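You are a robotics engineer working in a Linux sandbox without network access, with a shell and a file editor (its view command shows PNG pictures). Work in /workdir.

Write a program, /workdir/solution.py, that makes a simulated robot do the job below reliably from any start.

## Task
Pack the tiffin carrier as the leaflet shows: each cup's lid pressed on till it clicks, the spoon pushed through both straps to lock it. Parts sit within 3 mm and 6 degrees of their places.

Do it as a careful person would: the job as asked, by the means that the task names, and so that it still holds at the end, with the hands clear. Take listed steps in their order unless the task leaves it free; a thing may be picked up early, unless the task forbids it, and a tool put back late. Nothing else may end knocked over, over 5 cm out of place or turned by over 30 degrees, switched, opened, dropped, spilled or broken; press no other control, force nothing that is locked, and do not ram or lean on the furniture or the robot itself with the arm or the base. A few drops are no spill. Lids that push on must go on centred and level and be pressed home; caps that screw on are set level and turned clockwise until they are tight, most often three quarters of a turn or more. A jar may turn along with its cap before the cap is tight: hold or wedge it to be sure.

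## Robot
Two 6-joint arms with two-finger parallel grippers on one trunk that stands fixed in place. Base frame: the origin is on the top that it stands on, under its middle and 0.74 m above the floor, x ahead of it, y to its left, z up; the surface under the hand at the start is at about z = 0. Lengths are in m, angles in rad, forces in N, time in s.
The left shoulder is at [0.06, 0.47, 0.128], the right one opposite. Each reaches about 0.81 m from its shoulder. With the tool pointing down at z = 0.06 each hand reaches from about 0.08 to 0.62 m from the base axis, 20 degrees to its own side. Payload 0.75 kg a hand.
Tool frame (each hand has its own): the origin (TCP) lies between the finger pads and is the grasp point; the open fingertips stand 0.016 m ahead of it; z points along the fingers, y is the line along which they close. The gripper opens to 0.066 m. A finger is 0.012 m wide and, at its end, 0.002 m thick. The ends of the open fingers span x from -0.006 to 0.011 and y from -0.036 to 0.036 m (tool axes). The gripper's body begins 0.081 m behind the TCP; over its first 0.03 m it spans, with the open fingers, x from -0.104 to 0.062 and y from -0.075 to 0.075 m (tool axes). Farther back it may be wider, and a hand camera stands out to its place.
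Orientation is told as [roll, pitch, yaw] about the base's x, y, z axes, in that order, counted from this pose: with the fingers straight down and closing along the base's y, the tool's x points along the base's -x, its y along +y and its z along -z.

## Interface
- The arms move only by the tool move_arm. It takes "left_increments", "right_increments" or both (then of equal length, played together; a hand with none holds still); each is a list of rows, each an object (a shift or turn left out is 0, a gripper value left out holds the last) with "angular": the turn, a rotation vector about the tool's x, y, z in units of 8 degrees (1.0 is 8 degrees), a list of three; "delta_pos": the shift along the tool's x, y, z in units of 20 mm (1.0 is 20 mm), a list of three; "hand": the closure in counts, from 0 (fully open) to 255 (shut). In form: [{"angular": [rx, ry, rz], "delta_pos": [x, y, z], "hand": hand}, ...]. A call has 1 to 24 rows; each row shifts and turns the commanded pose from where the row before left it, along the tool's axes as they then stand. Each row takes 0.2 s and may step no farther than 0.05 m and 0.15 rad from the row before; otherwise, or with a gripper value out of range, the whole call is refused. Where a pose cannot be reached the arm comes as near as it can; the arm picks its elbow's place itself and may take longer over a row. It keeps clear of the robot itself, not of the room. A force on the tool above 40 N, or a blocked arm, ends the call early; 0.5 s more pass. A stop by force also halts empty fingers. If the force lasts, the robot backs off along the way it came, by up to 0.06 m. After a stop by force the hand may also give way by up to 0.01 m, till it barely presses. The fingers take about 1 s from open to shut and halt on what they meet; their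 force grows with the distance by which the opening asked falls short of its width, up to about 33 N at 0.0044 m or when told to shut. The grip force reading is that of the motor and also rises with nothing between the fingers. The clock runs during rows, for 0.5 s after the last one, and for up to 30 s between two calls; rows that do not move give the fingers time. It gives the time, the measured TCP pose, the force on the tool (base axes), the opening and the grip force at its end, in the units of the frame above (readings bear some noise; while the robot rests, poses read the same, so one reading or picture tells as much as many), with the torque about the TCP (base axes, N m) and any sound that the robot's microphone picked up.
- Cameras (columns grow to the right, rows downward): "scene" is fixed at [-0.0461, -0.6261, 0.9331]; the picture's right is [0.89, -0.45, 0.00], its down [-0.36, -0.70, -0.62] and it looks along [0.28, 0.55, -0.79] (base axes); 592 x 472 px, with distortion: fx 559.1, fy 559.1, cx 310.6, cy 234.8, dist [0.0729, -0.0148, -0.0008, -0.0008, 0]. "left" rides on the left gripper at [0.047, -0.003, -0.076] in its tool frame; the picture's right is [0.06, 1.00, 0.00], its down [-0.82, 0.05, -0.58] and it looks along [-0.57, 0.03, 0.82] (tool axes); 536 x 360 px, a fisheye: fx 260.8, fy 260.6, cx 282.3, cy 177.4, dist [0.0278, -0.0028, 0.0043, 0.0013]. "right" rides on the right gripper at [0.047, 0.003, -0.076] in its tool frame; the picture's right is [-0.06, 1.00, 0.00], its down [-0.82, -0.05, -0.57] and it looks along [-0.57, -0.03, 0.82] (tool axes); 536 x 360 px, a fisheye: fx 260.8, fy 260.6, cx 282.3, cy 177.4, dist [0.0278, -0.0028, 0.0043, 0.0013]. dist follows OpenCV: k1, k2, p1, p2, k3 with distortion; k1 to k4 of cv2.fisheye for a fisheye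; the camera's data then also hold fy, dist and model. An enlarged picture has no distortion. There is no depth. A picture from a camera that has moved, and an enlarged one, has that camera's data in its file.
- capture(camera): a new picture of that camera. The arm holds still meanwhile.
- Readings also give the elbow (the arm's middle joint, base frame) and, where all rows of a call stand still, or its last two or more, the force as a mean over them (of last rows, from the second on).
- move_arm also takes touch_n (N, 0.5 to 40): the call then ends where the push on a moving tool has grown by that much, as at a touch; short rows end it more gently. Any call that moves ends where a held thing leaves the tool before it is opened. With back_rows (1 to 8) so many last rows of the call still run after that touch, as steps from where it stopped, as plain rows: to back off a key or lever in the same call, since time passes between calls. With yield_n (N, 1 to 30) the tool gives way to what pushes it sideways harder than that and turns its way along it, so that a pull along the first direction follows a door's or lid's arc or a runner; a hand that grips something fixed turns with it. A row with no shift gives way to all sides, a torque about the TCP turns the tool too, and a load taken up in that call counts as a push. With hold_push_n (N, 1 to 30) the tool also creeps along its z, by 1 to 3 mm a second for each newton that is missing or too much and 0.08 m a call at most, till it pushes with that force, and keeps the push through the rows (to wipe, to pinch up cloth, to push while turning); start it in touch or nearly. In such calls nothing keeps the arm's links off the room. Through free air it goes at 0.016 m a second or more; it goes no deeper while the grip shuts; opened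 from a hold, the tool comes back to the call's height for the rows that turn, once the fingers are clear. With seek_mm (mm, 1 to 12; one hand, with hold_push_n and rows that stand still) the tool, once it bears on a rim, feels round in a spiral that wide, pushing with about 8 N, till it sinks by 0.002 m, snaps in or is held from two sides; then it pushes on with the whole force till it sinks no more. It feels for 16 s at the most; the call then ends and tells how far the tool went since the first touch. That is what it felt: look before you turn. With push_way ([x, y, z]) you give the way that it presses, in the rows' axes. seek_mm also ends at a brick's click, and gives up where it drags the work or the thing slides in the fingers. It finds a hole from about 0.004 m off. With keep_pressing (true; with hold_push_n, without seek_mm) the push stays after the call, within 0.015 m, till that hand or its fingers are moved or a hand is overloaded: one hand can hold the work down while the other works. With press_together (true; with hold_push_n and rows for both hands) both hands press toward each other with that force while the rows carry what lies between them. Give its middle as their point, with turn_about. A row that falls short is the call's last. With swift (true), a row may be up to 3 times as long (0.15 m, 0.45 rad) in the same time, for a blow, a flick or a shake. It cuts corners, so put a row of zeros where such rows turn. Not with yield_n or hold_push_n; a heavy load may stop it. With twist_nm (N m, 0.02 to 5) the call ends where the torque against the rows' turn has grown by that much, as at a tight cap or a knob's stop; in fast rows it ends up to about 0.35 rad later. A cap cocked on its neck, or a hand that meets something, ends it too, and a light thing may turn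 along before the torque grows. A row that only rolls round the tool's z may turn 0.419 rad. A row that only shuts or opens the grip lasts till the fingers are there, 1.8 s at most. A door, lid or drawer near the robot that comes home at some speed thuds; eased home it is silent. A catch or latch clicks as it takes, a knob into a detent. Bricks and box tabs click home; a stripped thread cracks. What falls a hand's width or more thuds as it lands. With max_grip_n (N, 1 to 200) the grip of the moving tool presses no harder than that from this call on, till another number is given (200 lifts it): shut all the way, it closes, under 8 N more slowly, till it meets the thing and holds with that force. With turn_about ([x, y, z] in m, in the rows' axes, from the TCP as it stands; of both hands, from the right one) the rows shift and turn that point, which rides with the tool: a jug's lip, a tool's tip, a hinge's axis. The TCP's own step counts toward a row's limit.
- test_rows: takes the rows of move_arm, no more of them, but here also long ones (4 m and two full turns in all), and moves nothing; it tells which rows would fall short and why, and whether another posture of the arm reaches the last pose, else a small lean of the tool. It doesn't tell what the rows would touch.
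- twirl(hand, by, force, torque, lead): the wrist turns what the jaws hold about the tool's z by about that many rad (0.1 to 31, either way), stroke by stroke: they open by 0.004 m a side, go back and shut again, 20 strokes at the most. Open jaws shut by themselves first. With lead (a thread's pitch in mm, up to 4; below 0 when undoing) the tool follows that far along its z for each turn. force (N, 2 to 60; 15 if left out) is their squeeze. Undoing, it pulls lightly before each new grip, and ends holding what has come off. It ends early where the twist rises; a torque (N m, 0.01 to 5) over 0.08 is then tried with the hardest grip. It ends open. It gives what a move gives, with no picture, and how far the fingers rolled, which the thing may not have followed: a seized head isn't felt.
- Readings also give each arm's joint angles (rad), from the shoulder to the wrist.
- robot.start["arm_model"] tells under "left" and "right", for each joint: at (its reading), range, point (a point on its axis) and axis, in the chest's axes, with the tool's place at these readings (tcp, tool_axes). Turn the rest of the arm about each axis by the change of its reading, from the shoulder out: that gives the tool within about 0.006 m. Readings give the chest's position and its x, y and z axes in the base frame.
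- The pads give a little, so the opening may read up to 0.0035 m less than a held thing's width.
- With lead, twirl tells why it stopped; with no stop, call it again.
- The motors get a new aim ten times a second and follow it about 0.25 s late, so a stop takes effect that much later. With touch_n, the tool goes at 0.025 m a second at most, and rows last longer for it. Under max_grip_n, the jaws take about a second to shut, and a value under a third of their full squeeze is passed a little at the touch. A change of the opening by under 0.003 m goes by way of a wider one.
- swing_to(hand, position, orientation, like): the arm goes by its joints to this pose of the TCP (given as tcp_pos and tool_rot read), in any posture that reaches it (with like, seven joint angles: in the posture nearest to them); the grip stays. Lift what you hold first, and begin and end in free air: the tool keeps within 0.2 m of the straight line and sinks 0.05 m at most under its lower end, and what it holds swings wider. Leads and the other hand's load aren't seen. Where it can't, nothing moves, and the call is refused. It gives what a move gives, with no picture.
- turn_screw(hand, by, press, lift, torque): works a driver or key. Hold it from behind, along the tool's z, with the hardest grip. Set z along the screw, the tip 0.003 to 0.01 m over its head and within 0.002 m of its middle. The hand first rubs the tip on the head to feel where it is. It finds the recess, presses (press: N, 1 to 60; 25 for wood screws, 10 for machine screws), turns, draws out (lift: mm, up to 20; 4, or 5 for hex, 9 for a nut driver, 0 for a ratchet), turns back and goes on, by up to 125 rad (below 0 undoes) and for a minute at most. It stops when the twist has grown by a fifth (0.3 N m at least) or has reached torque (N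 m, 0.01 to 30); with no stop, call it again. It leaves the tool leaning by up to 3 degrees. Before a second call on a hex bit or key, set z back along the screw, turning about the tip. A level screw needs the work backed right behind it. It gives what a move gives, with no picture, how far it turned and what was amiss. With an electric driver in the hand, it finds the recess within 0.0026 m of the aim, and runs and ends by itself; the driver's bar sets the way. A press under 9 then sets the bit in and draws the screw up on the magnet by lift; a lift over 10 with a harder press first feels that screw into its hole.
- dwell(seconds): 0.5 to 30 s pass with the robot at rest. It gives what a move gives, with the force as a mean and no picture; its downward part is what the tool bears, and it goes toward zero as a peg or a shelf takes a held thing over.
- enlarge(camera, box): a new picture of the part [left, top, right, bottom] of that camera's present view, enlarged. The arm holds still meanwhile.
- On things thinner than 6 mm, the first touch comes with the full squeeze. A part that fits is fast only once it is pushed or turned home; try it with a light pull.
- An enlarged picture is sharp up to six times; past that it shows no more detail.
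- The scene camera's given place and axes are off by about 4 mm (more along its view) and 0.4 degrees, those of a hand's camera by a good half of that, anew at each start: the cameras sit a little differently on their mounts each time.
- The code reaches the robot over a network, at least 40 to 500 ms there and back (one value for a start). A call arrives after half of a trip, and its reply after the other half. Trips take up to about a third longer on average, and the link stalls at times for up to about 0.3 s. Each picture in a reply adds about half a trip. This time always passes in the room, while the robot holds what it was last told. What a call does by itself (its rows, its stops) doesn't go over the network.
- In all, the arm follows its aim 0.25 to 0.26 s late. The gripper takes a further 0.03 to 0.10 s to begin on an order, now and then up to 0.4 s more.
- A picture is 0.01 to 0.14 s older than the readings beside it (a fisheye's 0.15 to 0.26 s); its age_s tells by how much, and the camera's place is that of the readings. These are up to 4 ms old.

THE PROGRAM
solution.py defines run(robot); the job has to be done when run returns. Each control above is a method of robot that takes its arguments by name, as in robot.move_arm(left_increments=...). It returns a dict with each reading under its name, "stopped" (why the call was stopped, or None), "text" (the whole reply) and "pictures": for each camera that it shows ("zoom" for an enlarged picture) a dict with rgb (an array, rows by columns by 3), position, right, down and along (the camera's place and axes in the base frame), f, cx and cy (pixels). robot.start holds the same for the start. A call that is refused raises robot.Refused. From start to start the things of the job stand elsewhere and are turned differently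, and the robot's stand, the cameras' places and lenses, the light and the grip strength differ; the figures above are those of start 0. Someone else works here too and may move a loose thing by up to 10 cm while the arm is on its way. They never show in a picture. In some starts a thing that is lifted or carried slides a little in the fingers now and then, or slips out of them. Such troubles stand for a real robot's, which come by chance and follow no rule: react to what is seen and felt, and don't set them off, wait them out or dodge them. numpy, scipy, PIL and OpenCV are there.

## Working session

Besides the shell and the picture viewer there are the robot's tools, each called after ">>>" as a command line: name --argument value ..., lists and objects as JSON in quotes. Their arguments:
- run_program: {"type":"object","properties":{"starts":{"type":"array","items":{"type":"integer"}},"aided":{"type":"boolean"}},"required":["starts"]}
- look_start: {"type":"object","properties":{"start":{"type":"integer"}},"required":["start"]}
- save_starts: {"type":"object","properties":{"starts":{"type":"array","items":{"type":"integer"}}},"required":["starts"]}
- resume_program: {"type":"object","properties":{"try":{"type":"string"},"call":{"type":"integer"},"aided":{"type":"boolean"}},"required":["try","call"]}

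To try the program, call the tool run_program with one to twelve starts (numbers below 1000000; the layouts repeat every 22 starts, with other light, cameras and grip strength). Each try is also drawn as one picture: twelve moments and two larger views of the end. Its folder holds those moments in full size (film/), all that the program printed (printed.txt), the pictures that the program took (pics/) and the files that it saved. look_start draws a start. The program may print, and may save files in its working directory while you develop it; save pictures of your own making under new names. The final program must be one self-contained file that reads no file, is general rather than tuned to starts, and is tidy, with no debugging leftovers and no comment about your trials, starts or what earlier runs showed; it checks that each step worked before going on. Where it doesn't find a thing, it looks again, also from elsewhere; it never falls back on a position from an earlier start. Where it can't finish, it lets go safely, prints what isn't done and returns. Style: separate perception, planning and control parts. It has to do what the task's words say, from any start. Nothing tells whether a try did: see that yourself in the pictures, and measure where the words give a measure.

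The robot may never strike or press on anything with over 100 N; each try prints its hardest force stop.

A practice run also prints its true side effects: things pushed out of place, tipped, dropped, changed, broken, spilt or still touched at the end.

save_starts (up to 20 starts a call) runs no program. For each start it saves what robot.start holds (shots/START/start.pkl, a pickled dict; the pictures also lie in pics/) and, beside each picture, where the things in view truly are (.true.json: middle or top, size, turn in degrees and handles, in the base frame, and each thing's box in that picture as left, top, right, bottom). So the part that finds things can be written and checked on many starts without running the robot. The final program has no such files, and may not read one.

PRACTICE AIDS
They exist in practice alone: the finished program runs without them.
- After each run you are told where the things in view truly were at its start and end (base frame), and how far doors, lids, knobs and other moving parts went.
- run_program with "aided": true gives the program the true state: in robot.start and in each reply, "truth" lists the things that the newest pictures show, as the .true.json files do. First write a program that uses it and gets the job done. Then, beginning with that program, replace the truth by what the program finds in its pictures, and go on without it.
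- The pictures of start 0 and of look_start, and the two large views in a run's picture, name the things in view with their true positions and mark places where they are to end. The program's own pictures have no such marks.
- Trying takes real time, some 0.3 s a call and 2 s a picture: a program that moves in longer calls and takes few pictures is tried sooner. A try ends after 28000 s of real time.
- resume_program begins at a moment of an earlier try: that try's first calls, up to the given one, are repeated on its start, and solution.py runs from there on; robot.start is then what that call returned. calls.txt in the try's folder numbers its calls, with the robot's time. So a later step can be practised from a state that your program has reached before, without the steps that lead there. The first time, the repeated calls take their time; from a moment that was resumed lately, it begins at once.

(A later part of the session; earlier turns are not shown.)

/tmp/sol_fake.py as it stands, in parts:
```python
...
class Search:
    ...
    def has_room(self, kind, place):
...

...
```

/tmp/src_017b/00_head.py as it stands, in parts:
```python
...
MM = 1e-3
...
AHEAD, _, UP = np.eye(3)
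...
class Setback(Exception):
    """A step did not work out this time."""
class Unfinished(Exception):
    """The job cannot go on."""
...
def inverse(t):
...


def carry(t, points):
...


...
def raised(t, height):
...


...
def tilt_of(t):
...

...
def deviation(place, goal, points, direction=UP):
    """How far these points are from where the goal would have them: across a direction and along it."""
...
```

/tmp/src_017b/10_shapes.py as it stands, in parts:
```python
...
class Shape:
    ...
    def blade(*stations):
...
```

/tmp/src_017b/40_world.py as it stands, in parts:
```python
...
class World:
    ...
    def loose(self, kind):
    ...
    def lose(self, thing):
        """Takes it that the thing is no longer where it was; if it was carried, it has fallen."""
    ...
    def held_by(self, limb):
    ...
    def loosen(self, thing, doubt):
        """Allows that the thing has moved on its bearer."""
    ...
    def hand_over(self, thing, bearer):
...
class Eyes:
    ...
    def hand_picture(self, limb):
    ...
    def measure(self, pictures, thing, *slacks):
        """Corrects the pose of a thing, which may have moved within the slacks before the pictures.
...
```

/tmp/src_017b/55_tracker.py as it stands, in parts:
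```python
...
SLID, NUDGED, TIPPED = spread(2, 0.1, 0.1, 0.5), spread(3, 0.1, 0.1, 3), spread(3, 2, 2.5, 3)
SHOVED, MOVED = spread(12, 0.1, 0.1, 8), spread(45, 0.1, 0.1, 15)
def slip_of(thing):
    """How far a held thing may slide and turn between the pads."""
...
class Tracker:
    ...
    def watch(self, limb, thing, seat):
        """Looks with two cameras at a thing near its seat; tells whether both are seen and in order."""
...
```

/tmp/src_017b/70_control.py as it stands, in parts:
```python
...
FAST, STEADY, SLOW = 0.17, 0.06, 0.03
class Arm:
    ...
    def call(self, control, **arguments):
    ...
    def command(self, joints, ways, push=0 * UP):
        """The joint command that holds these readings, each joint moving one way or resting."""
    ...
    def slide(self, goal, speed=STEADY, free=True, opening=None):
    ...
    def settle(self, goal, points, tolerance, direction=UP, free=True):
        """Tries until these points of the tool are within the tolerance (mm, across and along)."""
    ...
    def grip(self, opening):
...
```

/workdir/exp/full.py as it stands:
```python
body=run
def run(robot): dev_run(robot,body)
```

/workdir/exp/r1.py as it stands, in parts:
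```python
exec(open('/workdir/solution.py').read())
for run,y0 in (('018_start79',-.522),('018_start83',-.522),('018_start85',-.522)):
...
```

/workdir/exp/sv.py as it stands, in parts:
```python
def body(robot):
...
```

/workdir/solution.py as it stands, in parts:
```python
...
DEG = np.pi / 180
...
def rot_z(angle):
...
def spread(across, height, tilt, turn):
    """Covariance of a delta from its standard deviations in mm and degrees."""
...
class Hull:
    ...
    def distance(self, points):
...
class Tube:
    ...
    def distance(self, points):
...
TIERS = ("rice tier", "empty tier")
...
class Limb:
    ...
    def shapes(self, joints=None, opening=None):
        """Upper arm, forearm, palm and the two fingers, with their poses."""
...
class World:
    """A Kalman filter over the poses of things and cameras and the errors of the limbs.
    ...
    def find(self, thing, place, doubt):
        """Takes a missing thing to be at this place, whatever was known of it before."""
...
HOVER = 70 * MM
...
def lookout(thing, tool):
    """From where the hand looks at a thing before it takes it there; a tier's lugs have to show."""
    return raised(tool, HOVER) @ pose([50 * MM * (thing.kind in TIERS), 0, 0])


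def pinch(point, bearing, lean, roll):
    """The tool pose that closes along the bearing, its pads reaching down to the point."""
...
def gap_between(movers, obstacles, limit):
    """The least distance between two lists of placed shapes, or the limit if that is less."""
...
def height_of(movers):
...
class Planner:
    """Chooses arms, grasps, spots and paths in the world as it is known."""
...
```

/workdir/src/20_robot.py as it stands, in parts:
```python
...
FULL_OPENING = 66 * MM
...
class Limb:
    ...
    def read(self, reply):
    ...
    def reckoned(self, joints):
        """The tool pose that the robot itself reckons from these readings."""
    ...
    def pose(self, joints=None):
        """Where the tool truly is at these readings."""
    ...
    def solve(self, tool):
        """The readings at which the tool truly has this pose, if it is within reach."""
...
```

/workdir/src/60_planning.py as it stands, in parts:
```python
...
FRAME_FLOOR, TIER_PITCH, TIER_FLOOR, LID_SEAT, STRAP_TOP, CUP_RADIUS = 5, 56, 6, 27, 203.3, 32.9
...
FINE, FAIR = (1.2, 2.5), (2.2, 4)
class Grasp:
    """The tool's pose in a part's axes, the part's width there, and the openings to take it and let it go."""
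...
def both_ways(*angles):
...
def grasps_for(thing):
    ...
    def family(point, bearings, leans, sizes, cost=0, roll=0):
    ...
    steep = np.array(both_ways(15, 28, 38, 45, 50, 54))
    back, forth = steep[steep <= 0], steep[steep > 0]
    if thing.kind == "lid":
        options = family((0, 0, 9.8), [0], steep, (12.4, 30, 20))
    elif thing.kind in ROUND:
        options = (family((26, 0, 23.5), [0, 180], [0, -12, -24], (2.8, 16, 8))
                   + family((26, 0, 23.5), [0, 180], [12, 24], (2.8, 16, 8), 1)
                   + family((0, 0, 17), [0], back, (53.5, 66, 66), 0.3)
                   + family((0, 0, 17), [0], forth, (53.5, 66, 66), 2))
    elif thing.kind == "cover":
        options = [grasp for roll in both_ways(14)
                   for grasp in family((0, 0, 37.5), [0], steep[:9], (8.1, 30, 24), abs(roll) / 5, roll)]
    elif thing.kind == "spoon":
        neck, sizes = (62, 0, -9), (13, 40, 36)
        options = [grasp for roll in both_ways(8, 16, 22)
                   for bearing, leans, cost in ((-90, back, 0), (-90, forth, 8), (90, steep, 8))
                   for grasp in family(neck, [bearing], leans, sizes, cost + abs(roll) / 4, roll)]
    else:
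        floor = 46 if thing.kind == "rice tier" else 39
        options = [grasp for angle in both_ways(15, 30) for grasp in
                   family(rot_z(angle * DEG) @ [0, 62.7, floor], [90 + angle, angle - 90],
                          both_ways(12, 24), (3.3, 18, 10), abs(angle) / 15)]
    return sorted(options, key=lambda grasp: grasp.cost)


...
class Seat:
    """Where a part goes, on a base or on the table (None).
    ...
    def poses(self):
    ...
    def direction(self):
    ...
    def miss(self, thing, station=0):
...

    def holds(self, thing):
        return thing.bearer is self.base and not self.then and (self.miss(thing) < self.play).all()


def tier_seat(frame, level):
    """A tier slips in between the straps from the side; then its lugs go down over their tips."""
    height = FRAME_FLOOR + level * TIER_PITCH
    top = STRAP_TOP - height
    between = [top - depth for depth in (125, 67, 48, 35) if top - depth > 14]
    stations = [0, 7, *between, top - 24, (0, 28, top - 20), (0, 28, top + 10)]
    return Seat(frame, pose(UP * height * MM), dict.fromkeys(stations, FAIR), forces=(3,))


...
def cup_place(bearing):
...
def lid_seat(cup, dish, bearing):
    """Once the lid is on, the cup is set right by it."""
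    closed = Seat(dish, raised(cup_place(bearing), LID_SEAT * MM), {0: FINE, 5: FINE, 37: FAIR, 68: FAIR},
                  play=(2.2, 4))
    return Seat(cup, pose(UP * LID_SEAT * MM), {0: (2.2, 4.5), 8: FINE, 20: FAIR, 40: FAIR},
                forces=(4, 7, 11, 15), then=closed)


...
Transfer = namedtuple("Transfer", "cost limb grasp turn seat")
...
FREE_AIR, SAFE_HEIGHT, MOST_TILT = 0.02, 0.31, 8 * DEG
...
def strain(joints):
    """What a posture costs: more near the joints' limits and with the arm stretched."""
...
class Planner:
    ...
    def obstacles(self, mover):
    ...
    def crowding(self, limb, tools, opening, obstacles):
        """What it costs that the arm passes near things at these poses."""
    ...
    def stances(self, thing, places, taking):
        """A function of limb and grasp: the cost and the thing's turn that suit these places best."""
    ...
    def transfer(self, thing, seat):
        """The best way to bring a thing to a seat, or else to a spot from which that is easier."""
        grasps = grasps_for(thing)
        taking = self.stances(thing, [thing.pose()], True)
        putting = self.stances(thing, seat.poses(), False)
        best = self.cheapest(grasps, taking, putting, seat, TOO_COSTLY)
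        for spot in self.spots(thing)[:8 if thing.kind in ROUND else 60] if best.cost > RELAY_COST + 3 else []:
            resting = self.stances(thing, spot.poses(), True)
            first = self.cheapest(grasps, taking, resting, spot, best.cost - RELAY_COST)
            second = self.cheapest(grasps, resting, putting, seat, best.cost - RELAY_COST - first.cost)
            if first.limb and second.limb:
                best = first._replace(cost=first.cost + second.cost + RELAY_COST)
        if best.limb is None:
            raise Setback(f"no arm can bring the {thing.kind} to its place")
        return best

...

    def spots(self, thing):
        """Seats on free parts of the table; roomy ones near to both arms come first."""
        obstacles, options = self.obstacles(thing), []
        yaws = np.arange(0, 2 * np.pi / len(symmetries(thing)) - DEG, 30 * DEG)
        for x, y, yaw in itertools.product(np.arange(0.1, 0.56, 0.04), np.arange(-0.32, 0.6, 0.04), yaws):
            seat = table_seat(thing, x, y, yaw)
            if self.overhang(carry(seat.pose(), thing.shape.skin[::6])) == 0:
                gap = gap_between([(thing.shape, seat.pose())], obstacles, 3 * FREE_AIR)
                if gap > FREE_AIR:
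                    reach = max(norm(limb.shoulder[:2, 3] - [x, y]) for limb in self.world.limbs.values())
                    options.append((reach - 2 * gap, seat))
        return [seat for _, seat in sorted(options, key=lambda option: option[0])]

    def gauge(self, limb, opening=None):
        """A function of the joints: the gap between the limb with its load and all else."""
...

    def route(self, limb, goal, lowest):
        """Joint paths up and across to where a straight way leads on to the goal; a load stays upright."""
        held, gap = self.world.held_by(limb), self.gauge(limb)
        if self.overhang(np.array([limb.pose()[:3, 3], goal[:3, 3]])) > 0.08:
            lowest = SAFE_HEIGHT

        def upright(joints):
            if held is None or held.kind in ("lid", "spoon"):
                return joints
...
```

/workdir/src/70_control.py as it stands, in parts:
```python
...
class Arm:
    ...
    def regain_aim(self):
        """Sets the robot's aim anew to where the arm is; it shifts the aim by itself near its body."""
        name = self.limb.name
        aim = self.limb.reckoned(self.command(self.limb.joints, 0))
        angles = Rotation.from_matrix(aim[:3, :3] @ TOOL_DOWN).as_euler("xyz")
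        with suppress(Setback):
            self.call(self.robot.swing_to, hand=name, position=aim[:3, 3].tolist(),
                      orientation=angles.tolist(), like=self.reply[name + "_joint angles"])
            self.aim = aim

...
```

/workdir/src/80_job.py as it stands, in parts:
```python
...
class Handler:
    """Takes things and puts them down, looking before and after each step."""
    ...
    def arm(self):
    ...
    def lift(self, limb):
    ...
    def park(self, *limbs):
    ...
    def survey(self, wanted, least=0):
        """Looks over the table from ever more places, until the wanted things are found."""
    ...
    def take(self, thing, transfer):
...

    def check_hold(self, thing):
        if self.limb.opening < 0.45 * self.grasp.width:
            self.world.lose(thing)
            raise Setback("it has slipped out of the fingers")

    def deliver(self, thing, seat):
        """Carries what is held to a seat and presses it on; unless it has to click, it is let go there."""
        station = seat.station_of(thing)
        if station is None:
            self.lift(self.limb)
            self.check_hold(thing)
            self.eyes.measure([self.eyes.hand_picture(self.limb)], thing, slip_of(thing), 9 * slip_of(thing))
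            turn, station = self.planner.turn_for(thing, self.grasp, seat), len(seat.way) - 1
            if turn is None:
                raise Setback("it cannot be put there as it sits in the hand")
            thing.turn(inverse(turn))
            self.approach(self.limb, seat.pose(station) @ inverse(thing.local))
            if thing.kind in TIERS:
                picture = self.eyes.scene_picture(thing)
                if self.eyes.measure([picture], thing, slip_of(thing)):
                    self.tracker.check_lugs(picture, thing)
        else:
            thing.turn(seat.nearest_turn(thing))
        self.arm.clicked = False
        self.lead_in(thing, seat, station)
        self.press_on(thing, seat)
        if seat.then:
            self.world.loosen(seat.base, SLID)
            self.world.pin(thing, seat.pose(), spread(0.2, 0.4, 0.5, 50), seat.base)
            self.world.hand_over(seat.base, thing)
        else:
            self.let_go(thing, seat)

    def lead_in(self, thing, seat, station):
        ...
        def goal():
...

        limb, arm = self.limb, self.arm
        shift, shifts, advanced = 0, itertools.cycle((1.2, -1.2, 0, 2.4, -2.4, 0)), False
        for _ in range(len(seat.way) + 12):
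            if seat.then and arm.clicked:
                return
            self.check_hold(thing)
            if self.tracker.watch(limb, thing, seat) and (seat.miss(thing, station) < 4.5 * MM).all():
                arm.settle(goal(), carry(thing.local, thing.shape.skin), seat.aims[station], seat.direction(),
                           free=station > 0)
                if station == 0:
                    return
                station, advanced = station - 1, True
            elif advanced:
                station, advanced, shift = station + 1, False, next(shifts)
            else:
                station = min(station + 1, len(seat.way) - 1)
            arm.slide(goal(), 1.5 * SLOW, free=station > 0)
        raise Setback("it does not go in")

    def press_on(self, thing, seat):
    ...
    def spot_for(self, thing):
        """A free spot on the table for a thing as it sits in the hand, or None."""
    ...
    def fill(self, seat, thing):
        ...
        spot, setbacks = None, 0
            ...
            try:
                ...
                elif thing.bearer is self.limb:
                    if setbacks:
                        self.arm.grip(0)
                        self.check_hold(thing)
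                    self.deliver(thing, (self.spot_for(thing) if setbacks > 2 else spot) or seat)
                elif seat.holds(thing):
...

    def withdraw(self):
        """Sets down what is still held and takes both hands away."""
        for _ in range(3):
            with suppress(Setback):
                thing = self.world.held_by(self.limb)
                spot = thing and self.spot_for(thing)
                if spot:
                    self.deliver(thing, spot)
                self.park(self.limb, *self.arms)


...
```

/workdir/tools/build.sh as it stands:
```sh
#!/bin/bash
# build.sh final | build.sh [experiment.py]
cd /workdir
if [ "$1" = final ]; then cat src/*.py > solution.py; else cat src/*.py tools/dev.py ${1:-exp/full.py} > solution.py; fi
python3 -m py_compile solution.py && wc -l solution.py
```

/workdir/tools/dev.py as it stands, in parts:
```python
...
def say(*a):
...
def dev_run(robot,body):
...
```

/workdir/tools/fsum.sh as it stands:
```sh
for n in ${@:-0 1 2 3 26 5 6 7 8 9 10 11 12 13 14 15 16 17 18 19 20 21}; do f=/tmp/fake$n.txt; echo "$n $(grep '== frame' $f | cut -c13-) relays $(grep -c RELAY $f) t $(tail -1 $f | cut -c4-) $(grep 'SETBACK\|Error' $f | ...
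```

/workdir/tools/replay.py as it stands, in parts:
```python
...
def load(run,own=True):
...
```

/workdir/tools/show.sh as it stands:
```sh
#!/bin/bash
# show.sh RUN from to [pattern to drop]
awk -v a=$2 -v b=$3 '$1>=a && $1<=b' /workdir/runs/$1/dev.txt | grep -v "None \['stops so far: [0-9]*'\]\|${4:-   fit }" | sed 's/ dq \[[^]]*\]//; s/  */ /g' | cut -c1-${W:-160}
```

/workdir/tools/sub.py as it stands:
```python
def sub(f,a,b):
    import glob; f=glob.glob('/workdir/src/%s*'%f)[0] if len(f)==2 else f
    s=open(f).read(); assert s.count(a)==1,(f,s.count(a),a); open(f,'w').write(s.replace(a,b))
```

View /tmp/a.png

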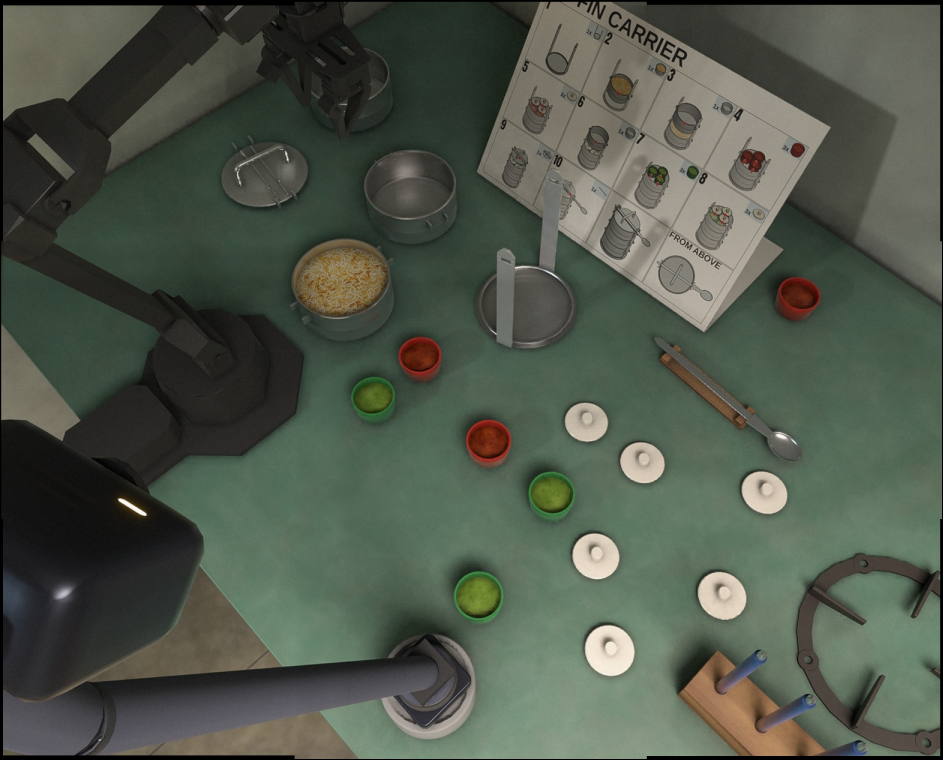

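```bash
cd /workdir && export OMP_NUM_THREADS=1 OPENBLAS_NUM_THREADS=1 && cp -r src /tmp/src_018 && cat > /tmp/e2.py <<'EOF'
exec(open('/workdir/tools/sub.py').read())
sub('60','''                   + family((0, 0, 17), [0], forth, (53.5, 66, 66), 2))''',
'''                   + family((0, 0, 17), [0], forth, (53.5, 66, 66), 2)
                   + [grasp for short in (4, 8, 12)
                      for grasp in family((0, short, 21), [0], [-60, -63, -66], (53, 66, 66), 4 + short / 2)])''')
sub('60','''        neck, sizes = (62, 0, -9), (13, 40, 36)
        options = [grasp for roll in both_ways(8, 16, 22)
                   for bearing, leans, cost in ((-90, back, 0), (-90, forth, 8), (90, steep, 8))
                   for grasp in family(neck, [bearing], leans, sizes, cost + abs(roll) / 4, roll)]
''','''        neck, blade = ((62, 0, -9), (13, 40, 36)), [((x, 0, -7.5), (10, 40, 30)) for x in (-20, -60)]
        options = [grasp for (point, sizes), bearing, cost in ((neck, -90, 0), (neck, 90, 6), (blade[0], 90, 3),
                                                               (blade[1], 90, 4))
                   for roll in both_ways(8, 14)
                   for grasp in family(point, [bearing], back, sizes, cost + abs(roll) / 2, roll)
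                   + family(point, [bearing], forth, sizes, 8 + abs(roll) / 2, roll)]
''')
sub('60','''    def holds(self, thing):
        return thing.bearer is self.base and not self.then and (self.miss(thing) < self.play).all()
''','''    def holds(self, thing):
        centred = deviation(thing.pose(), self.pose(), [0 * UP], self.direction())[0] < 2.2 * MM
        return thing.bearer is self.base and not self.then and centred and (self.miss(thing) < self.play).all()
''')
sub('60','''    stations = [0, 7, *between, top - 24, (0, 28, top - 20), (0, 28, top + 10)]
    return Seat(frame, pose(UP * height * MM), dict.fromkeys(stations, FAIR), forces=(3,))''',
'''    stations = {0: FINE, **dict.fromkeys([7, *between, top - 24, (0, 28, top - 20), (0, 28, top + 10)], FAIR)}
    return Seat(frame, pose(UP * height * MM), stations, forces=(3,))''')
sub('60','''    closed = Seat(dish, raised(cup_place(bearing), LID_SEAT * MM), {0: FINE, 5: FINE, 37: FAIR, 68: FAIR},
                  play=(2.2, 4))''','''    closed = Seat(dish, raised(cup_place(bearing), LID_SEAT * MM), {0: FINE, 5: FINE, 37: FAIR, 68: FAIR})''')
sub('60','''    def spots(self, thing):''','''    def has_room(self, thing, grasp, seat):
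        """Whether the hand can go all the way to a seat with the thing turned as it is."""
        limb, tools = thing.bearer, [place @ inverse(thing.local) for place in seat.poses()]
        return np.isfinite(sum(strain(limb.solve(tool)) for tool in tools)
                           + self.crowding(limb, tools, grasp.release, self.obstacles(thing)))

    def spots(self, thing):''')
sub('70','''        name = self.limb.name
        aim = self.limb.reckoned(self.command(self.limb.joints, 0))
''','''        name, joints = self.limb.name, self.limb.joints
        aim, posture = self.limb.reckoned(self.command(joints, 0)), list(self.reply[name + "_joint angles"])
        posture[1::2] = joints[[1, 2, 4]].tolist()
''')
sub('70','''"""Sets the robot's aim anew to where the arm is; it shifts the aim by itself near its body."""''',
'''"""Sets the robot's aim anew to where the arm is, elbow up; it shifts the aim by itself near its body."""''')
sub('70','''like=self.reply[name + "_joint angles"])''','''like=posture)''')
sub('80','''    def check_hold(self, thing):
        if self.limb.opening < 0.45 * self.grasp.width:
            self.world.lose(thing)
            raise Setback("it has slipped out of the fingers")
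''','''    def check_hold(self, thing, seat):
        """A thing that has twisted in the fingers may only go back to the table."""
        if self.limb.opening < 0.6 * MM:
            self.world.lose(thing)
            raise Setback("it has slipped out of the fingers")
        if seat.base and self.limb.opening < 0.45 * self.grasp.width:
            raise Setback("it has twisted in the fingers")
''')
sub('80','''        if station is None:
            self.lift(self.limb)
            self.check_hold(thing)
''','''        if station in (None, len(seat.way) - 1):
            self.lift(self.limb)
            self.check_hold(thing, seat)
''')
sub('80','''        limb, arm = self.limb, self.arm
        shift, shifts, advanced = 0, itertools.cycle((1.2, -1.2, 0, 2.4, -2.4, 0)), False
        for _ in range(len(seat.way) + 12):
            if seat.then and arm.clicked:
                return
            self.check_hold(thing)
            if self.tracker.watch(limb, thing, seat) and (seat.miss(thing, station) < 4.5 * MM).all():
                arm.settle(goal(), carry(thing.local, thing.shape.skin), seat.aims[station], seat.direction(),
                           free=station > 0)
                if station == 0:
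                    return
                station, advanced = station - 1, True
            elif advanced:
                station, advanced, shift = station + 1, False, next(shifts)
            else:
                station = min(station + 1, len(seat.way) - 1)
            arm.slide(goal(), 1.5 * SLOW, free=station > 0)
        raise Setback("it does not go in")
''','''        limb, arm, planned = self.limb, self.arm, thing.local
        shift, shifts, advanced = 0, itertools.cycle((1.2, -1.2, 0, 2.4, -2.4, 0)), False
        try:
            for _ in range(len(seat.way) + 12):
                if seat.then and arm.clicked:
                    return
                self.check_hold(thing, seat)
                seen = self.tracker.watch(limb, thing, seat) or seat.base is None
                turned = tilt_of(inverse(planned) @ thing.local) > MOST_TILT
                if turned and not self.planner.has_room(thing, self.grasp, seat):
                    raise Setback("it has turned in the fingers")
                if seen and (seat.miss(thing, station) < 4.5 * MM).all():
                    arm.settle(goal(), carry(thing.local, thing.shape.skin), seat.aims[station],
                               seat.direction(), free=station > 0)
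                    if station == 0:
                        return
                    station, advanced = station - 1, True
                elif advanced:
                    station, advanced, shift = station + 1, False, next(shifts)
                else:
                    station = min(station + 1, len(seat.way) - 1)
                arm.slide(goal(), 1.5 * SLOW, free=station > 0)
            raise Setback("it does not go in")
        except Setback:
            self.back_out(seat, station)
            raise

    def back_out(self, seat, station):
        """Goes back along the seat's way without turning the hand."""
        tool, (here, *places) = self.limb.pose(), seat.poses()[station:]
        for place in places:
            self.arm.slide(pose(place[:3, 3] - here[:3, 3]) @ tool, 1.5 * SLOW)
''')
sub('80','''                    if setbacks:
                        self.arm.grip(0)
                        self.check_hold(thing)
                    self.deliver(thing, (self.spot_for(thing) if setbacks > 2 else spot) or seat)''',
'''                    if setbacks:
                        self.arm.grip(0)
                    self.deliver(thing, (self.spot_for(thing) if setbacks > 2 else spot) or seat)''')
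EOF
python3 /tmp/e2.py && tools/build.sh && (time timeout 570 python3 tools/fake.py 11 14 19 3 >/tmp/fake.out 2>&1); bash tools/fsum.sh 11 14 19 3; grep -h 'plan spoon\|plan pickle' /tmp/fake{11,14,19,3}.txt | cut -c18-
```

```text
2231 solution.py
11  frame [429. 279.] 20 relays 0 t    231 cpu 8  18 no arm can bring the pickle c 
14  frame [381. 227.] 87 relays 1 t    900 cpu 45  18 no arm can bring the spoon to 
19  frame [367. 136.] 63 relays 3 t   1008 cpu 51  18 no arm can bring the spoon to 
3  frame [352. 290.] 69 relays 1 t    924 cpu 17 
 pickle cup at [266. 308.] by left cost 3.3/0.8 w 3 lean -12 cpu 1
 pickle cup at [245. 161.] by left cost 2.6/1.6 w 3 lean -24 cpu 1
 pickle cup at [418. 103.] by left cost 4.8/1.8 w 3 lean 12 cpu 1
 pickle cup at [ 97. 148.] by left cost 2.9/1.6 w 3 lean -24 cpu 1
 pickle cup at [160.  -6.] by left cost 3.0/1.6 w 3 lean -24 cpu 1
 pickle cup at [521.  60.] by left cost 6.5/0.8 w 3 lean -12 cpu 3
 pickle cup at [173. 129.] by left cost 3.0/1.6 w 3 lean -24 cpu 1
 pickle cup at [184.  35.] by left cost 3.0/1.6 w 3 lean -24 cpu 1
 pickle cup at [498. 308.] by left cost 3.3/1.8 w 3 lean 12 cpu 1
 pickle cup at [274. 152.] by left cost 3.0/1.6 w 3 lean -24 cpu 1
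 pickle cup at [183. 177.] by left cost 3.1/1.6 w 3 lean -24 cpu 1
 spoon at [550.  74.] by right cost 10.1/3.3 w 13 lean -50 RELAY [260.  -0.] cpu 3
 spoon at [260.  -0.] by left cost 1.6/0.0 w 13 lean 1 cpu 0
real	1m2.478s
user	2m0.333s
sys	0m0.103s
```

```bash
cd /workdir && export OMP_NUM_THREADS=1 OPENBLAS_NUM_THREADS=1 && cat > /tmp/e3.py <<'EOF'
exec(open('/workdir/tools/sub.py').read())
sub('60','''        neck, blade = ((62, 0, -9), (13, 40, 36)), [((x, 0, -7.5), (10, 40, 30)) for x in (-20, -60)]
        options = [grasp for (point, sizes), bearing, cost in ((neck, -90, 0), (neck, 90, 6), (blade[0], 90, 3),
                                                               (blade[1], 90, 4))
                   for roll in both_ways(8, 14)
                   for grasp in family(point, [bearing], back, sizes, cost + abs(roll) / 2, roll)
                   + family(point, [bearing], forth, sizes, 8 + abs(roll) / 2, roll)]
''','''        neck, sizes = (62, 0, -8), (13, 32, 28)
        options = [grasp for roll in both_ways(7, 11, 14, 17, 20)
                   for bearing, leans, cost in ((-90, back, 0), (-90, forth, 8), (90, steep, 8))
                   for grasp in family(neck, [bearing], leans, sizes, cost + (roll / 5) ** 2, roll)]
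''')
sub('60','''    return raised(tool, HOVER) @ pose([50 * MM * (thing.kind in TIERS), 0, 0])''',
'''    return pose(HOVER * np.r_[-tool[:2, 2], 1]) @ tool @ pose([50 * MM * (thing.kind in TIERS), 0, 0])''')
EOF
python3 /tmp/e3.py && tools/build.sh && cat > exp/r2.py <<'EOF'
exec(open('/workdir/solution.py').read())
d=pickle.load(open('/tmp/world11.pkl','rb')); w=World(d['start'])
for k,T in d['things']: w.find(next(m for m in w.missing if m.kind==k),T,spread(1,.1,.05,1))
P=Planner(w); cup=w.things[0]; L=w.limbs['right']; obs=P.obstacles(cup); print(L.shoulder[:3,3],distance(cup,L.shoulder))
for short in (4,8,12):
  for lean in (-60,-63,-66):
    g=pinch((0,short,21),0,lean,0); out=[]
    for a in np.arange(110,150,1.):
        T=cup.pose()@pose(rot=rot_z(a*DEG))@g; q=L.solve(T); out.append((q[2],a,q,T))
    _,a,q,T=max(out,key=lambda o:o[0]); sh=L.shapes(q,.066)
    print(short,lean,a,q.round(2).tolist(),'h',[round(height_of([s])*1e3) for s in sh],'gap',[round(gap_between([s],obs,.05)*1e3) for s in sh],'strain %.1f'%strain(q),'crowd %.1f'%P.crowding(L,[T,raised(T,.025),lookout(cup,T)],.066,obs))
EOF
python3 exp/r2.py
```

```text
2229 solution.py
[ 0.1 -0.5  0.1] 0.8068875700848815
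4 -60 110.0 [0.76, 1.36, 0.2, -0.59, 0.66, 0.7] h [100, 104, 17, 21, 21] gap [0, 16, 28, 50, 34] strain inf crowd inf
4 -63 110.0 [0.76, 1.38, 0.2, -0.66, 0.61, 0.76] h [96, 98, 13, 21, 21] gap [0, 16, 25, 50, 32] strain inf crowd inf
4 -66 110.0 [0.76, 1.39, 0.2, -0.75, 0.56, 0.84] h [91, 88, 7, 21, 21] gap [0, 15, 24, 50, 30] strain inf crowd inf
8 -60 110.0 [0.76, 1.36, 0.2, -0.59, 0.66, 0.7] h [100, 104, 18, 21, 21] gap [0, 16, 27, 50, 33] strain inf crowd inf
8 -63 110.0 [0.76, 1.38, 0.2, -0.67, 0.61, 0.77] h [96, 98, 13, 21, 21] gap [0, 16, 25, 50, 31] strain inf crowd inf
8 -66 110.0 [0.76, 1.39, 0.2, -0.75, 0.57, 0.85] h [91, 88, 7, 21, 21] gap [0, 16, 24, 50, 29] strain inf crowd inf
12 -60 110.0 [0.76, 1.36, 0.2, -0.6, 0.66, 0.7] h [100, 104, 18, 21, 21] gap [0, 16, 26, 50, 32] strain inf crowd inf
12 -63 110.0 [0.76, 1.38, 0.2, -0.67, 0.61, 0.77] h [96, 98, 13, 21, 21] gap [0, 16, 24, 50, 30] strain inf crowd inf
12 -66 128.0 [0.66, 1.31, 0.37, -0.0, 0.31, 0.0] h [114, 86, 7, 21, 21] gap [0, 17, 37, 50, 36] strain inf crowd inf
```

```bash
cd /workdir && export OMP_NUM_THREADS=1 OPENBLAS_NUM_THREADS=1 && cat > /tmp/e4.py <<'EOF'
exec(open('/workdir/tools/sub.py').read())
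sub('60','''(53.5, 66, 66), 2)
                   + [grasp for short in (4, 8, 12)
                      for grasp in family((0, short, 21), [0], [-60, -63, -66], (53, 66, 66), 4 + short / 2)])''','''(53.5, 66, 66), 2))''')
sub('60','''            raise Setback(f"no arm can bring the {thing.kind} to its place")''','''            raise Unfinished(f"no arm can bring the {thing.kind} to its place")''')
sub('60','''    def route(self, limb, goal, lowest):''','''    def descent(self, limb):
        """How far the tool can go straight down until it or its load meets something."""
        gap = self.gauge(limb)
        return next((depth for depth in np.arange(0, 0.4, 2 * MM)
                     if gap(limb.solve(raised(limb.pose(), -depth))) <= 0), 0)

    def route(self, limb, goal, lowest):''')
sub('80','''        """Sets down what is still held and takes both hands away."""
        for _ in range(3):
            with suppress(Setback):
                thing = self.world.held_by(self.limb)
                spot = thing and self.spot_for(thing)
                if spot:
                    self.deliver(thing, spot)
                self.park(self.limb, *self.arms)
''','''        """Sets down what is still held, on a free spot if possible, and takes both hands away."""
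        for attempt in range(4):
            with suppress(Setback):
                thing = self.world.held_by(self.limb)
                spot = thing and attempt < 2 and self.spot_for(thing)
                if spot:
                    self.deliver(thing, spot)
                elif thing:
                    self.arm.slide(raised(self.limb.pose(), -self.planner.descent(self.limb)))
                    self.world.hand_over(thing, None)
                    self.arm.grip(self.grasp.release)
                self.park(self.limb, *self.arms)
''')
EOF
python3 /tmp/e4.py && tools/build.sh && (time timeout 570 python3 tools/fake.py >/tmp/fake.out 2>&1); cat /tmp/fake.out; bash tools/fsum.sh | awk '{printf "%s | ", $0} END{print ""}' | sed 's/frame \[[^]]*\] -\?[0-9]* //g'; grep -h 'plan spoon' /tmp/fake{14,19,3}.txt | cut -c18-
```

```text
2237 solution.py
chutney cup: there is no free way for the arm
chutney cup: there is no free way for the arm
chutney cup: there is no free way for the arm
Not finished: no arm can bring the pickle cup to its place. Not packed: pickle cup, lid, lid, lid, empty tier, chutney cup, chutney cup, chutney cup, lid, lid, lid, cover, spoon.
0  relays 6 t   1240 cpu 28  | 1  relays 4 t   1352 cpu 48  3 there is no free way for the  | 2  relays 5 t   1190 cpu 29  | 3  relays 1 t    928 cpu 20  | 26  relays 2 t   1036 cpu 22  | 5  relays 6 t   1280 cpu 31  | 6  relays 2 t   1021 cpu 25  | 7  relays 6 t   1278 cpu 35  | 8  relays 2 t   1016 cpu 22  | 9  relays 2 t   1023 cpu 24  | 10  relays 6 t   1269 cpu 32  | 11  relays 0 t    229 cpu 4  | 12  relays 1 t    925 cpu 20  | 13  relays 5 t   1193 cpu 28  | 14  relays 2 t   1032 cpu 23  | 15  relays 2 t   1002 cpu 20  | 16  relays 1 t    934 cpu 20  | 17  relays 9 t   1522 cpu 49  | 18  relays 8 t   1406 cpu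 38  | 19  relays 4 t   1144 cpu 26  | 20  relays 2 t   1029 cpu 28  | 21  relays 1 t    918 cpu 21  | 
 spoon at [580. -56.] by right cost 26.2/16.0 w 13 lean -0 RELAY [220.  -0.] cpu 2
 spoon at [220.   0.] by left cost 1.2/0.0 w 13 lean 1 cpu 0
 spoon at [ 614. -114.] by right cost 26.0/16.0 w 13 lean -0 RELAY [220.  40.] cpu 3
 spoon at [220.  40.] by left cost 1.4/0.0 w 13 lean 1 cpu 0
 spoon at [550.  74.] by right cost 9.1/3.0 w 13 lean -45 RELAY [260.  -0.] cpu 3
 spoon at [260.  -0.] by left cost 1.3/0.0 w 13 lean 1 cpu 0
real	5m12.547s
user	9m52.177s
sys	0m0.365s
```

```bash
cd /workdir && cat > exp/s1.py <<'EOF'
def body(robot):
    H=Handler(robot); w=H.world; H.survey(list(w.missing),least=2); sp=w.loose('spoon')[0]
    R=w.limbs['right']; arm=H.arms[R]; home=None
    def grip(opening):
        arm.call(robot.move_arm,right_increments=[{'hand':int(round(255*(1-opening/FULL_OPENING)))}],max_grip_n=F[0] if opening==0 else 200)
        say('  grip %.1f -> %.1f'%(opening*1e3,R.opening*1e3),arm.reply['right_grasp_force'])
    arm.grip=grip; F=[200]
    for force,depth in ((10,-8),(10,-6),(6,-7),(200,-6),(200,-8),(10,-8)):
        F[0]=force
        try:
            taking=H.planner.stances(sp,[sp.pose()],True)
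            gs=[(Grasp(pinch((62,0,depth),-90,0,roll),.013,.032,.028),roll) for roll in both_ways(14,15,16,17,18,19,20,21,22)]
            g,roll=next((g,r) for g,r in gs if taking(R,g)[1] is not None)
            say('== test',force,depth,roll)
            H.take(sp,Transfer(0,R,g,pose(),None)); home=R.pose()
            arm.slide(raised(home,.006)); ws=[]
            for k in range(4):
                arm.call(robot.dwell,seconds=8); ws.append(R.opening*1e3)
            H.eyes.measure([H.eyes.hand_picture(R)],sp,slip_of(sp),9*slip_of(sp))
            say('== widths',ws)
            arm.slide(home); w.hand_over(sp,None); arm.grip(.028); arm.slide(raised(R.pose(),.045)); w.loosen(sp,TIPPED)
            H.eyes.measure([H.eyes.hand_picture(R)],sp,NUDGED,SHOVED)
        except (Setback,StopIteration): pass
def run(robot): dev_run(robot,body)
EOF
tools/build.sh exp/s1.py
```

```text
2259 solution.py
```

>>> run_program --starts '[80,85]' --aided true

```text
start 80: the program ran to its end; ended at 187 s after 155 calls; force stops 0; side effects: ks leg2 is still touched; picture: runs/019_start80/film.png
truly, at the start (base frame, m): tiffin frame middle [0.374, 0.233, 0.102], turned -93.0 degrees; rice tier middle [0.177, 0.313, 0.031], turned 172.0 degrees; empty tier middle [0.412, 0.424, 0.031], turned -87.0 degrees; pickle cup middle [0.153, -0.002, 0.016], turned -128.0 degrees; pickle cup middle [0.41, 0.108, 0.016], turned -163.0 degrees; pickle cup middle [0.09, 0.151, 0.016], turned 51.0 degrees; empty tier middle [0.491, 0.688, 0.031], turned 29.0 degrees; chutney cup middle [0.239, 0.201, 0.016], turned 127.0 degrees; chutney cup middle [0.317, -0.003, 0.016], turned -91.0 degrees; chutney cup middle [0.278, 0.102, 0.016], turned 136.0 degrees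; tiffin cover middle [0.204, 0.638, 0.025], turned 102.0 degrees; locking spoon middle [0.572, -0.052, 0.013], turned -57.0 degrees; cup lid middle [0.245, -0.084, 0.01], turned -90.0 degrees; cup lid middle [0.053, -0.09, 0.01], turned 15.0 degrees; cup lid middle [0.435, -0.024, 0.01], turned -26.0 degrees; cup lid middle [0.149, -0.154, 0.01], turned -60.0 degrees
truly, at the end (base frame, m): tiffin frame middle [0.374, 0.233, 0.102], turned -93.0 degrees; rice tier middle [0.177, 0.313, 0.031], turned 172.0 degrees; empty tier middle [0.412, 0.424, 0.031], turned -87.0 degrees; pickle cup middle [0.153, -0.002, 0.016], turned -128.0 degrees; pickle cup middle [0.41, 0.108, 0.016], turned -163.0 degrees; pickle cup middle [0.09, 0.151, 0.016], turned 51.0 degrees; empty tier middle [0.491, 0.688, 0.031], turned 29.0 degrees; chutney cup middle [0.239, 0.201, 0.016], turned 127.0 degrees; chutney cup middle [0.317, -0.003, 0.016], turned -91.0 degrees; chutney cup middle [0.278, 0.102, 0.016], turned 136.0 degrees; tiffin cover middle [0.204, 0.638, 0.025], turned 102.0 degrees; locking spoon middle [0.572, -0.052, 0.013], turned -57.0 degrees; cup lid middle [0.245, -0.084, 0.01], turned -90.0 degrees; cup lid middle [0.053, -0.09, 0.01], turned 15.0 degrees; cup lid middle [0.435, -0.024, 0.01], turned -26.0 degrees; cup lid middle [0.149, -0.154, 0.01], turned -60.0 degrees

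start 85: the program ran to its end; ended at 247 s after 132 calls; force stops 0; side effects: none; picture: runs/019_start85/film.png
truly, at the start (base frame, m): tiffin frame middle [0.368, 0.138, 0.102], turned 63.0 degrees; rice tier middle [0.171, 0.267, 0.031], turned 5.0 degrees; empty tier middle [0.39, 0.397, 0.031], turned -5.0 degrees; pickle cup middle [0.186, 0.037, 0.016], turned 167.0 degrees; pickle cup middle [0.521, 0.062, 0.016], turned -160.0 degrees; pickle cup middle [0.175, 0.129, 0.016], turned 45.0 degrees; empty tier middle [0.514, 0.605, 0.031], turned -57.0 degrees; chutney cup middle [0.249, -0.096, 0.016], turned -90.0 degrees; chutney cup middle [0.145, -0.072, 0.016], turned -11.0 degrees; chutney cup middle [0.442, -0.031, 0.016], turned 141.0 degrees; tiffin cover middle [0.283, 0.572, 0.025], turned -18.0 degrees; locking spoon middle [0.613, -0.112, 0.013], turned -62.0 degrees; cup lid middle [0.348, -0.11, 0.01], turned 64.0 degrees; cup lid middle [0.431, -0.132, 0.01], turned 87.0 degrees; cup lid middle [0.199, -0.191, 0.01], turned 143.0 degrees; cup lid middle [0.08, -0.205, 0.01], turned -90.0 degrees
truly, at the end (base frame, m): tiffin frame middle [0.368, 0.138, 0.102], turned 63.0 degrees; rice tier middle [0.171, 0.267, 0.031], turned 5.0 degrees; empty tier middle [0.39, 0.397, 0.031], turned -5.0 degrees; pickle cup middle [0.186, 0.037, 0.016], turned 167.0 degrees; pickle cup middle [0.521, 0.062, 0.016], turned -160.0 degrees; pickle cup middle [0.175, 0.129, 0.016], turned 45.0 degrees; empty tier middle [0.514, 0.605, 0.031], turned -57.0 degrees; chutney cup middle [0.249, -0.096, 0.016], turned -90.0 degrees; chutney cup middle [0.145, -0.072, 0.016], turned -11.0 degrees; chutney cup middle [0.442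, -0.031, 0.016], turned 141.0 degrees; tiffin cover middle [0.283, 0.572, 0.025], turned -18.0 degrees; locking spoon middle [0.611, -0.126, 0.018], turned -34.0 degrees; cup lid middle [0.348, -0.11, 0.01], turned 64.0 degrees; cup lid middle [0.431, -0.132, 0.01], turned 87.0 degrees; cup lid middle [0.199, -0.191, 0.01], turned 143.0 degrees; cup lid middle [0.08, -0.205, 0.01], turned -90.0 degrees
```

```bash
cd /workdir && for s in 80 85; do grep -B1 '== widths' runs/019_start$s/dev.txt | grep see | awk '{print $NF}' | tr '\n' ' '; echo; grep '== \|SETB\|grip 0' runs/019_start$s/dev.txt | cut -c11-80 | tr '\n' ' ' | sed 's/== test/\n/g'; echo; done
```

```text
** SETBACK the arm stopped: stopped in row 15 (right hand): the arm wa ** SETBACK the arm stopped: stopped in row 13 (right hand): the arm wa ** SETBACK the arm stopped: stopped in row 12 (right hand): the arm wa ** SETBACK the arm stopped: stopped in row 13 (right hand): the arm wa 
 10 -8 -16 ** SETBACK the arm stopped: stopped in row 2 (right hand): the arm was 
 10 -6 -18 ** SETBACK the arm stopped: stopped in row 7 (right hand): the arm was 
 6 -7 -16 ** SETBACK the arm stopped: stopped in row 6 (right hand): the arm was 
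 200 -6 -16 ** SETBACK the arm stopped: stopped in row 6 (right hand): the arm was 
 200 -8 -16 ** SETBACK the arm stopped: stopped in row 6 (right hand): the arm was 
 10 -8 -16 ** SETBACK the arm stopped: stopped in row 5 (right hand): the arm was 
8.1/7 9.8/8 

 10 -8 -17   grip 0.0 -> 12.9 8.8 == widths [12.9, 12.9, 12.9, 12.9] 
 10 -6 -16   grip 0.0 -> 0.0 5.7 ** SETBACK the fingers missed it 
 6 -7 -16   grip 0.0 -> 0.0 16.6 ** SETBACK the fingers missed it 
 200 -6 -19   grip 0.0 -> 12.4 33.4 == widths [12.3, 12.3, 12.3, 12.3] 
 200 -8 -18   grip 0.0 -> 0.0 25.9 ** SETBACK the fingers missed it 
 10 -8 -18 ** SETBACK it has been moved 
```

```bash
cd /workdir && python3 - <<'EOF'
import pickle,numpy as np,glob
start,log=pickle.load(open('/workdir/runs/019_start80/log.pkl','rb'))
for i,(n,kw,d) in enumerate(log[:22]):
    if 'right_increments' in kw or kw.get('hand')=='right': print(i+1,n,np.round(kw.get('like',[]),2),d['right_tcp_pos'],d['right_joint angles'],round(d['time'],1))
print(start['arm_model']['right']['range'])
import os
out=[]
for f in sorted(glob.glob('/workdir/shots/*/start.pkl'))+sorted(glob.glob('/workdir/runs/01[678]*/log.pkl')):
    s=pickle.load(open(f,'rb')); s=s[0] if isinstance(s,tuple) else s
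    for h in('left','right'):
        if s[h+'_joint angles'][3]<0.5: out.append((f.split('/')[-2],h[0],s[h+'_joint angles'][3]))
print(out)
EOF
tools/show.sh 019_start85 28 75 'fit\|see lid\|see .* cup' | cut -c1-130
```

```text
3 swing_to [ 0.83  0.79  0.    0.31 -0.    2.05  0.83] [0.4109, -0.0838, 0.229] [0.834, 0.897, 0.0, 0.112, -0.002, 2.152, 0.831] 5.9
4 move_arm [] [0.5373, -0.5659, 0.3277] [-0.199, 0.738, 0.0, 0.031, 0.0, 2.211, 0.473] 10.8
5 move_arm [] [0.0605, -0.9542, 0.3336] [-1.571, 0.726, 0.0, 0.033, 0.0, 2.211, -0.002] 15.6
6 swing_to [-1.57  0.55  0.    0.38  0.    2.04 -0.  ] [0.0604, -0.9556, 0.3307] [-1.571, 0.724, 0.0, 0.047, 0.0, 2.204, -0.002] 17.0
19 swing_to [-1.57  0.55  0.    0.38  0.    2.03 -0.  ] [0.0603, -0.9566, 0.3304] [-1.571, 0.724, 0.0, 0.051, 0.002, 2.201, -0.002] 32.5
20 move_arm [] [0.4475, -0.7508, 0.3462] [-0.62, 0.707, 0.0, 0.016, -0.023, 2.218, -0.093] 36.1
21 move_arm [] [0.4981, -0.2801, 0.3476] [0.438, 0.696, 0.0, 0.037, -0.087, 2.213, -0.218] 40.2
22 swing_to [ 0.44  0.53  0.    0.37 -0.09  2.04 -0.22] [0.4957, -0.2813, 0.3542] [0.438, 0.682, 0.0, 0.037, -0.087, 2.21, -0.215] 41.4
[[-3.05433, 3.05433], [-1.81514, 1.22173], [0.0, 0.0], [0.03491, 3.10669], [-3.05433, 3.05433], [-1.8326, 2.19911], [-3.05433, 3.05433]]
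[('0', 'l', 0.449), ('1', 'l', 0.419), ('11', 'r', 0.26), ('25', 'r', 0.258), ('018_start80', 'r', 0.099), ('018_start83', 'l', 0.424)]
 29 47 mv r [ 637 -173 30] miss [ -3.6 -3. -19.4] F [17.8, 9.5, -0.2]
 30 47 see spoon True n 264 q r94/r95 sur 1 [ 0.3 -0. -0.2] [ 0.5 -0.4 0.2] err [ 3.7 -4. -0.5] yaw 0.0 tilt 1.2/0
 31 50 mv r [ 640 -169 41] miss [-1.3 0.3 -5.6] F [19.8, 11.2, 1.0]
 32 52 mv r [ 641 -170 24] miss [-0.2 -0.8 -0.6] F [-4.2, -2.8, -3.1]
 33 53 mv r [ 642 -170 26] miss [ 0.4 -0.1 3.6] F [-18.4, -9.9, -3.7]
 34 54 mv r [ 642 -170 25] miss [0.9 0.1 2.9] F [-17.7, -9.3, -3.2]
 35 55 mv r [ 642 -170 22] miss [ 0.2 -0.6 0.5] F [-10.5, -3.9, -3.1]
 36 58 grip 0.0 -> 12.9 8.8
 37 59 mv r [ 643 -170 35] miss [0.5 0.4 2.1] F [-12.9, -6.1, -3.1]
 42 94 see spoon True n 289 q r96 sur 0 [ 0.3 -0.4 6.1] [7.1 0.6 1.5] err [ 4.1 -3.5 -0.1] yaw 0.6 tilt 8.1/7
 42 94 == widths [12.9, 12.9, 12.9, 12.9]
 43 96 mv r [ 644 -171 34] miss [ 0.7 -0.2 7.8] F [-22.8, -12.2, -1.8]
 44 97 grip 28.0 -> 27.9 0.1
 46 100 mv r [ 640 -173 60] miss [ -2.1 -1.7 -19.8] F [16.6, 9.0, 1.0]
 47 100 see spoon True n 298 q r76/r73 sur 3 [ 0.6 -3.2 -2. ] [-1.1 -0.4 1.8] err [ 1.5 -9.3 11.4] yaw 2.5 tilt 7.1/0
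 47 100 == test 10 -6 -16
 49 104 mv r [ 629 -191 96] miss [-0. -0.5 -4.7] F [21.2, 9.5, 3.2]
 50 105 grip 66.0 -> 65.9 0.0
 51 105 see spoon True n 160 q r77/r77 sur 3 [ 0.1 0.2 -0.3] [-0.8 0.4 0. ] err [ 2.3 -9.7 11.5] yaw 2.3 tilt 6.5/0
 53 108 mv r [ 645 -173 48] miss [-2.2 -0.4 -9.5] F [-12.9, -6.8, -4.2]
 54 108 see spoon True n 305 q r75/r80 sur 5 [ 0.5 0.5 -1.4] [-0.2 -0.7 -0.2] err [ 2.8 -9.2 10.1] yaw 2.1 tilt 6.4/0
 55 110 mv r [ 646 -174 48] miss [-0.9 -1.8 -7.2] F [19.0, 9.2, 1.0]
 56 112 mv r [ 648 -173 57] miss [ 0.9 -0.6 2.3] F [14.2, 6.1, 2.1]
 57 114 mv r [ 648 -173 36] miss [ 0.3 -0.3 3.4] F [-20.4, -10.0, -2.2]
 58 115 mv r [ 647 -173 28] miss [-0.3 -1. -1.6] F [18.1, 8.3, 1.4]
 59 116 mv r [ 647 -173 25] miss [-0.2 -0.4 -4.7] F [12.6, 6.9, -0.2]
 60 118 mv r [ 647 -173 30] miss [ 0. -0.4 0.6] F [3.0, 2.1, -0.5]
 61 120 grip 0.0 -> 0.0 5.7
 62 121 grip 32.0 -> 32.0 0.1
 62 121 ** SETBACK the fingers missed it
 62 121 == test 6 -7 -16
 64 124 mv r [ 645 -175 36] miss [ -3.3 -1.4 -13. ] F [17.4, 9.0, 2.9]
 66 127 mv r [ 629 -189 98] miss [ 0.2 0.5 -1.7] F [17.5, 8.3, 3.5]
 67 129 grip 66.0 -> 66.0 0.2
 68 129 see spoon True n 164 q r92 sur 0 [ 0.5 -0.2 -0.3] [2.3 1.9 6. ] err [ 4.7 -6.9 4. ] yaw -1.0 tilt 8.8/9
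 70 133 mv r [ 646 -173 53] miss [-0.4 -0.2 1.2] F [1.9, 1.2, -0.8]
 71 133 see spoon True n 294 q r95/r96 sur 4 [-0.4 -0.1 -0.3] [ 0.3 -0. 0. ] err [ 4.2 -7. 3.7] yaw -1.0 tilt 9.1/9
 73 135 mv r [ 646 -173 37] miss [ -2.1 -1.1 -12. ] F [-5.0, -2.6, -2.1]
 75 138 mv r [ 646 -173 43] miss [-1.5 -0.4 -6.3] F [-6.4, -2.8, -3.1]
```

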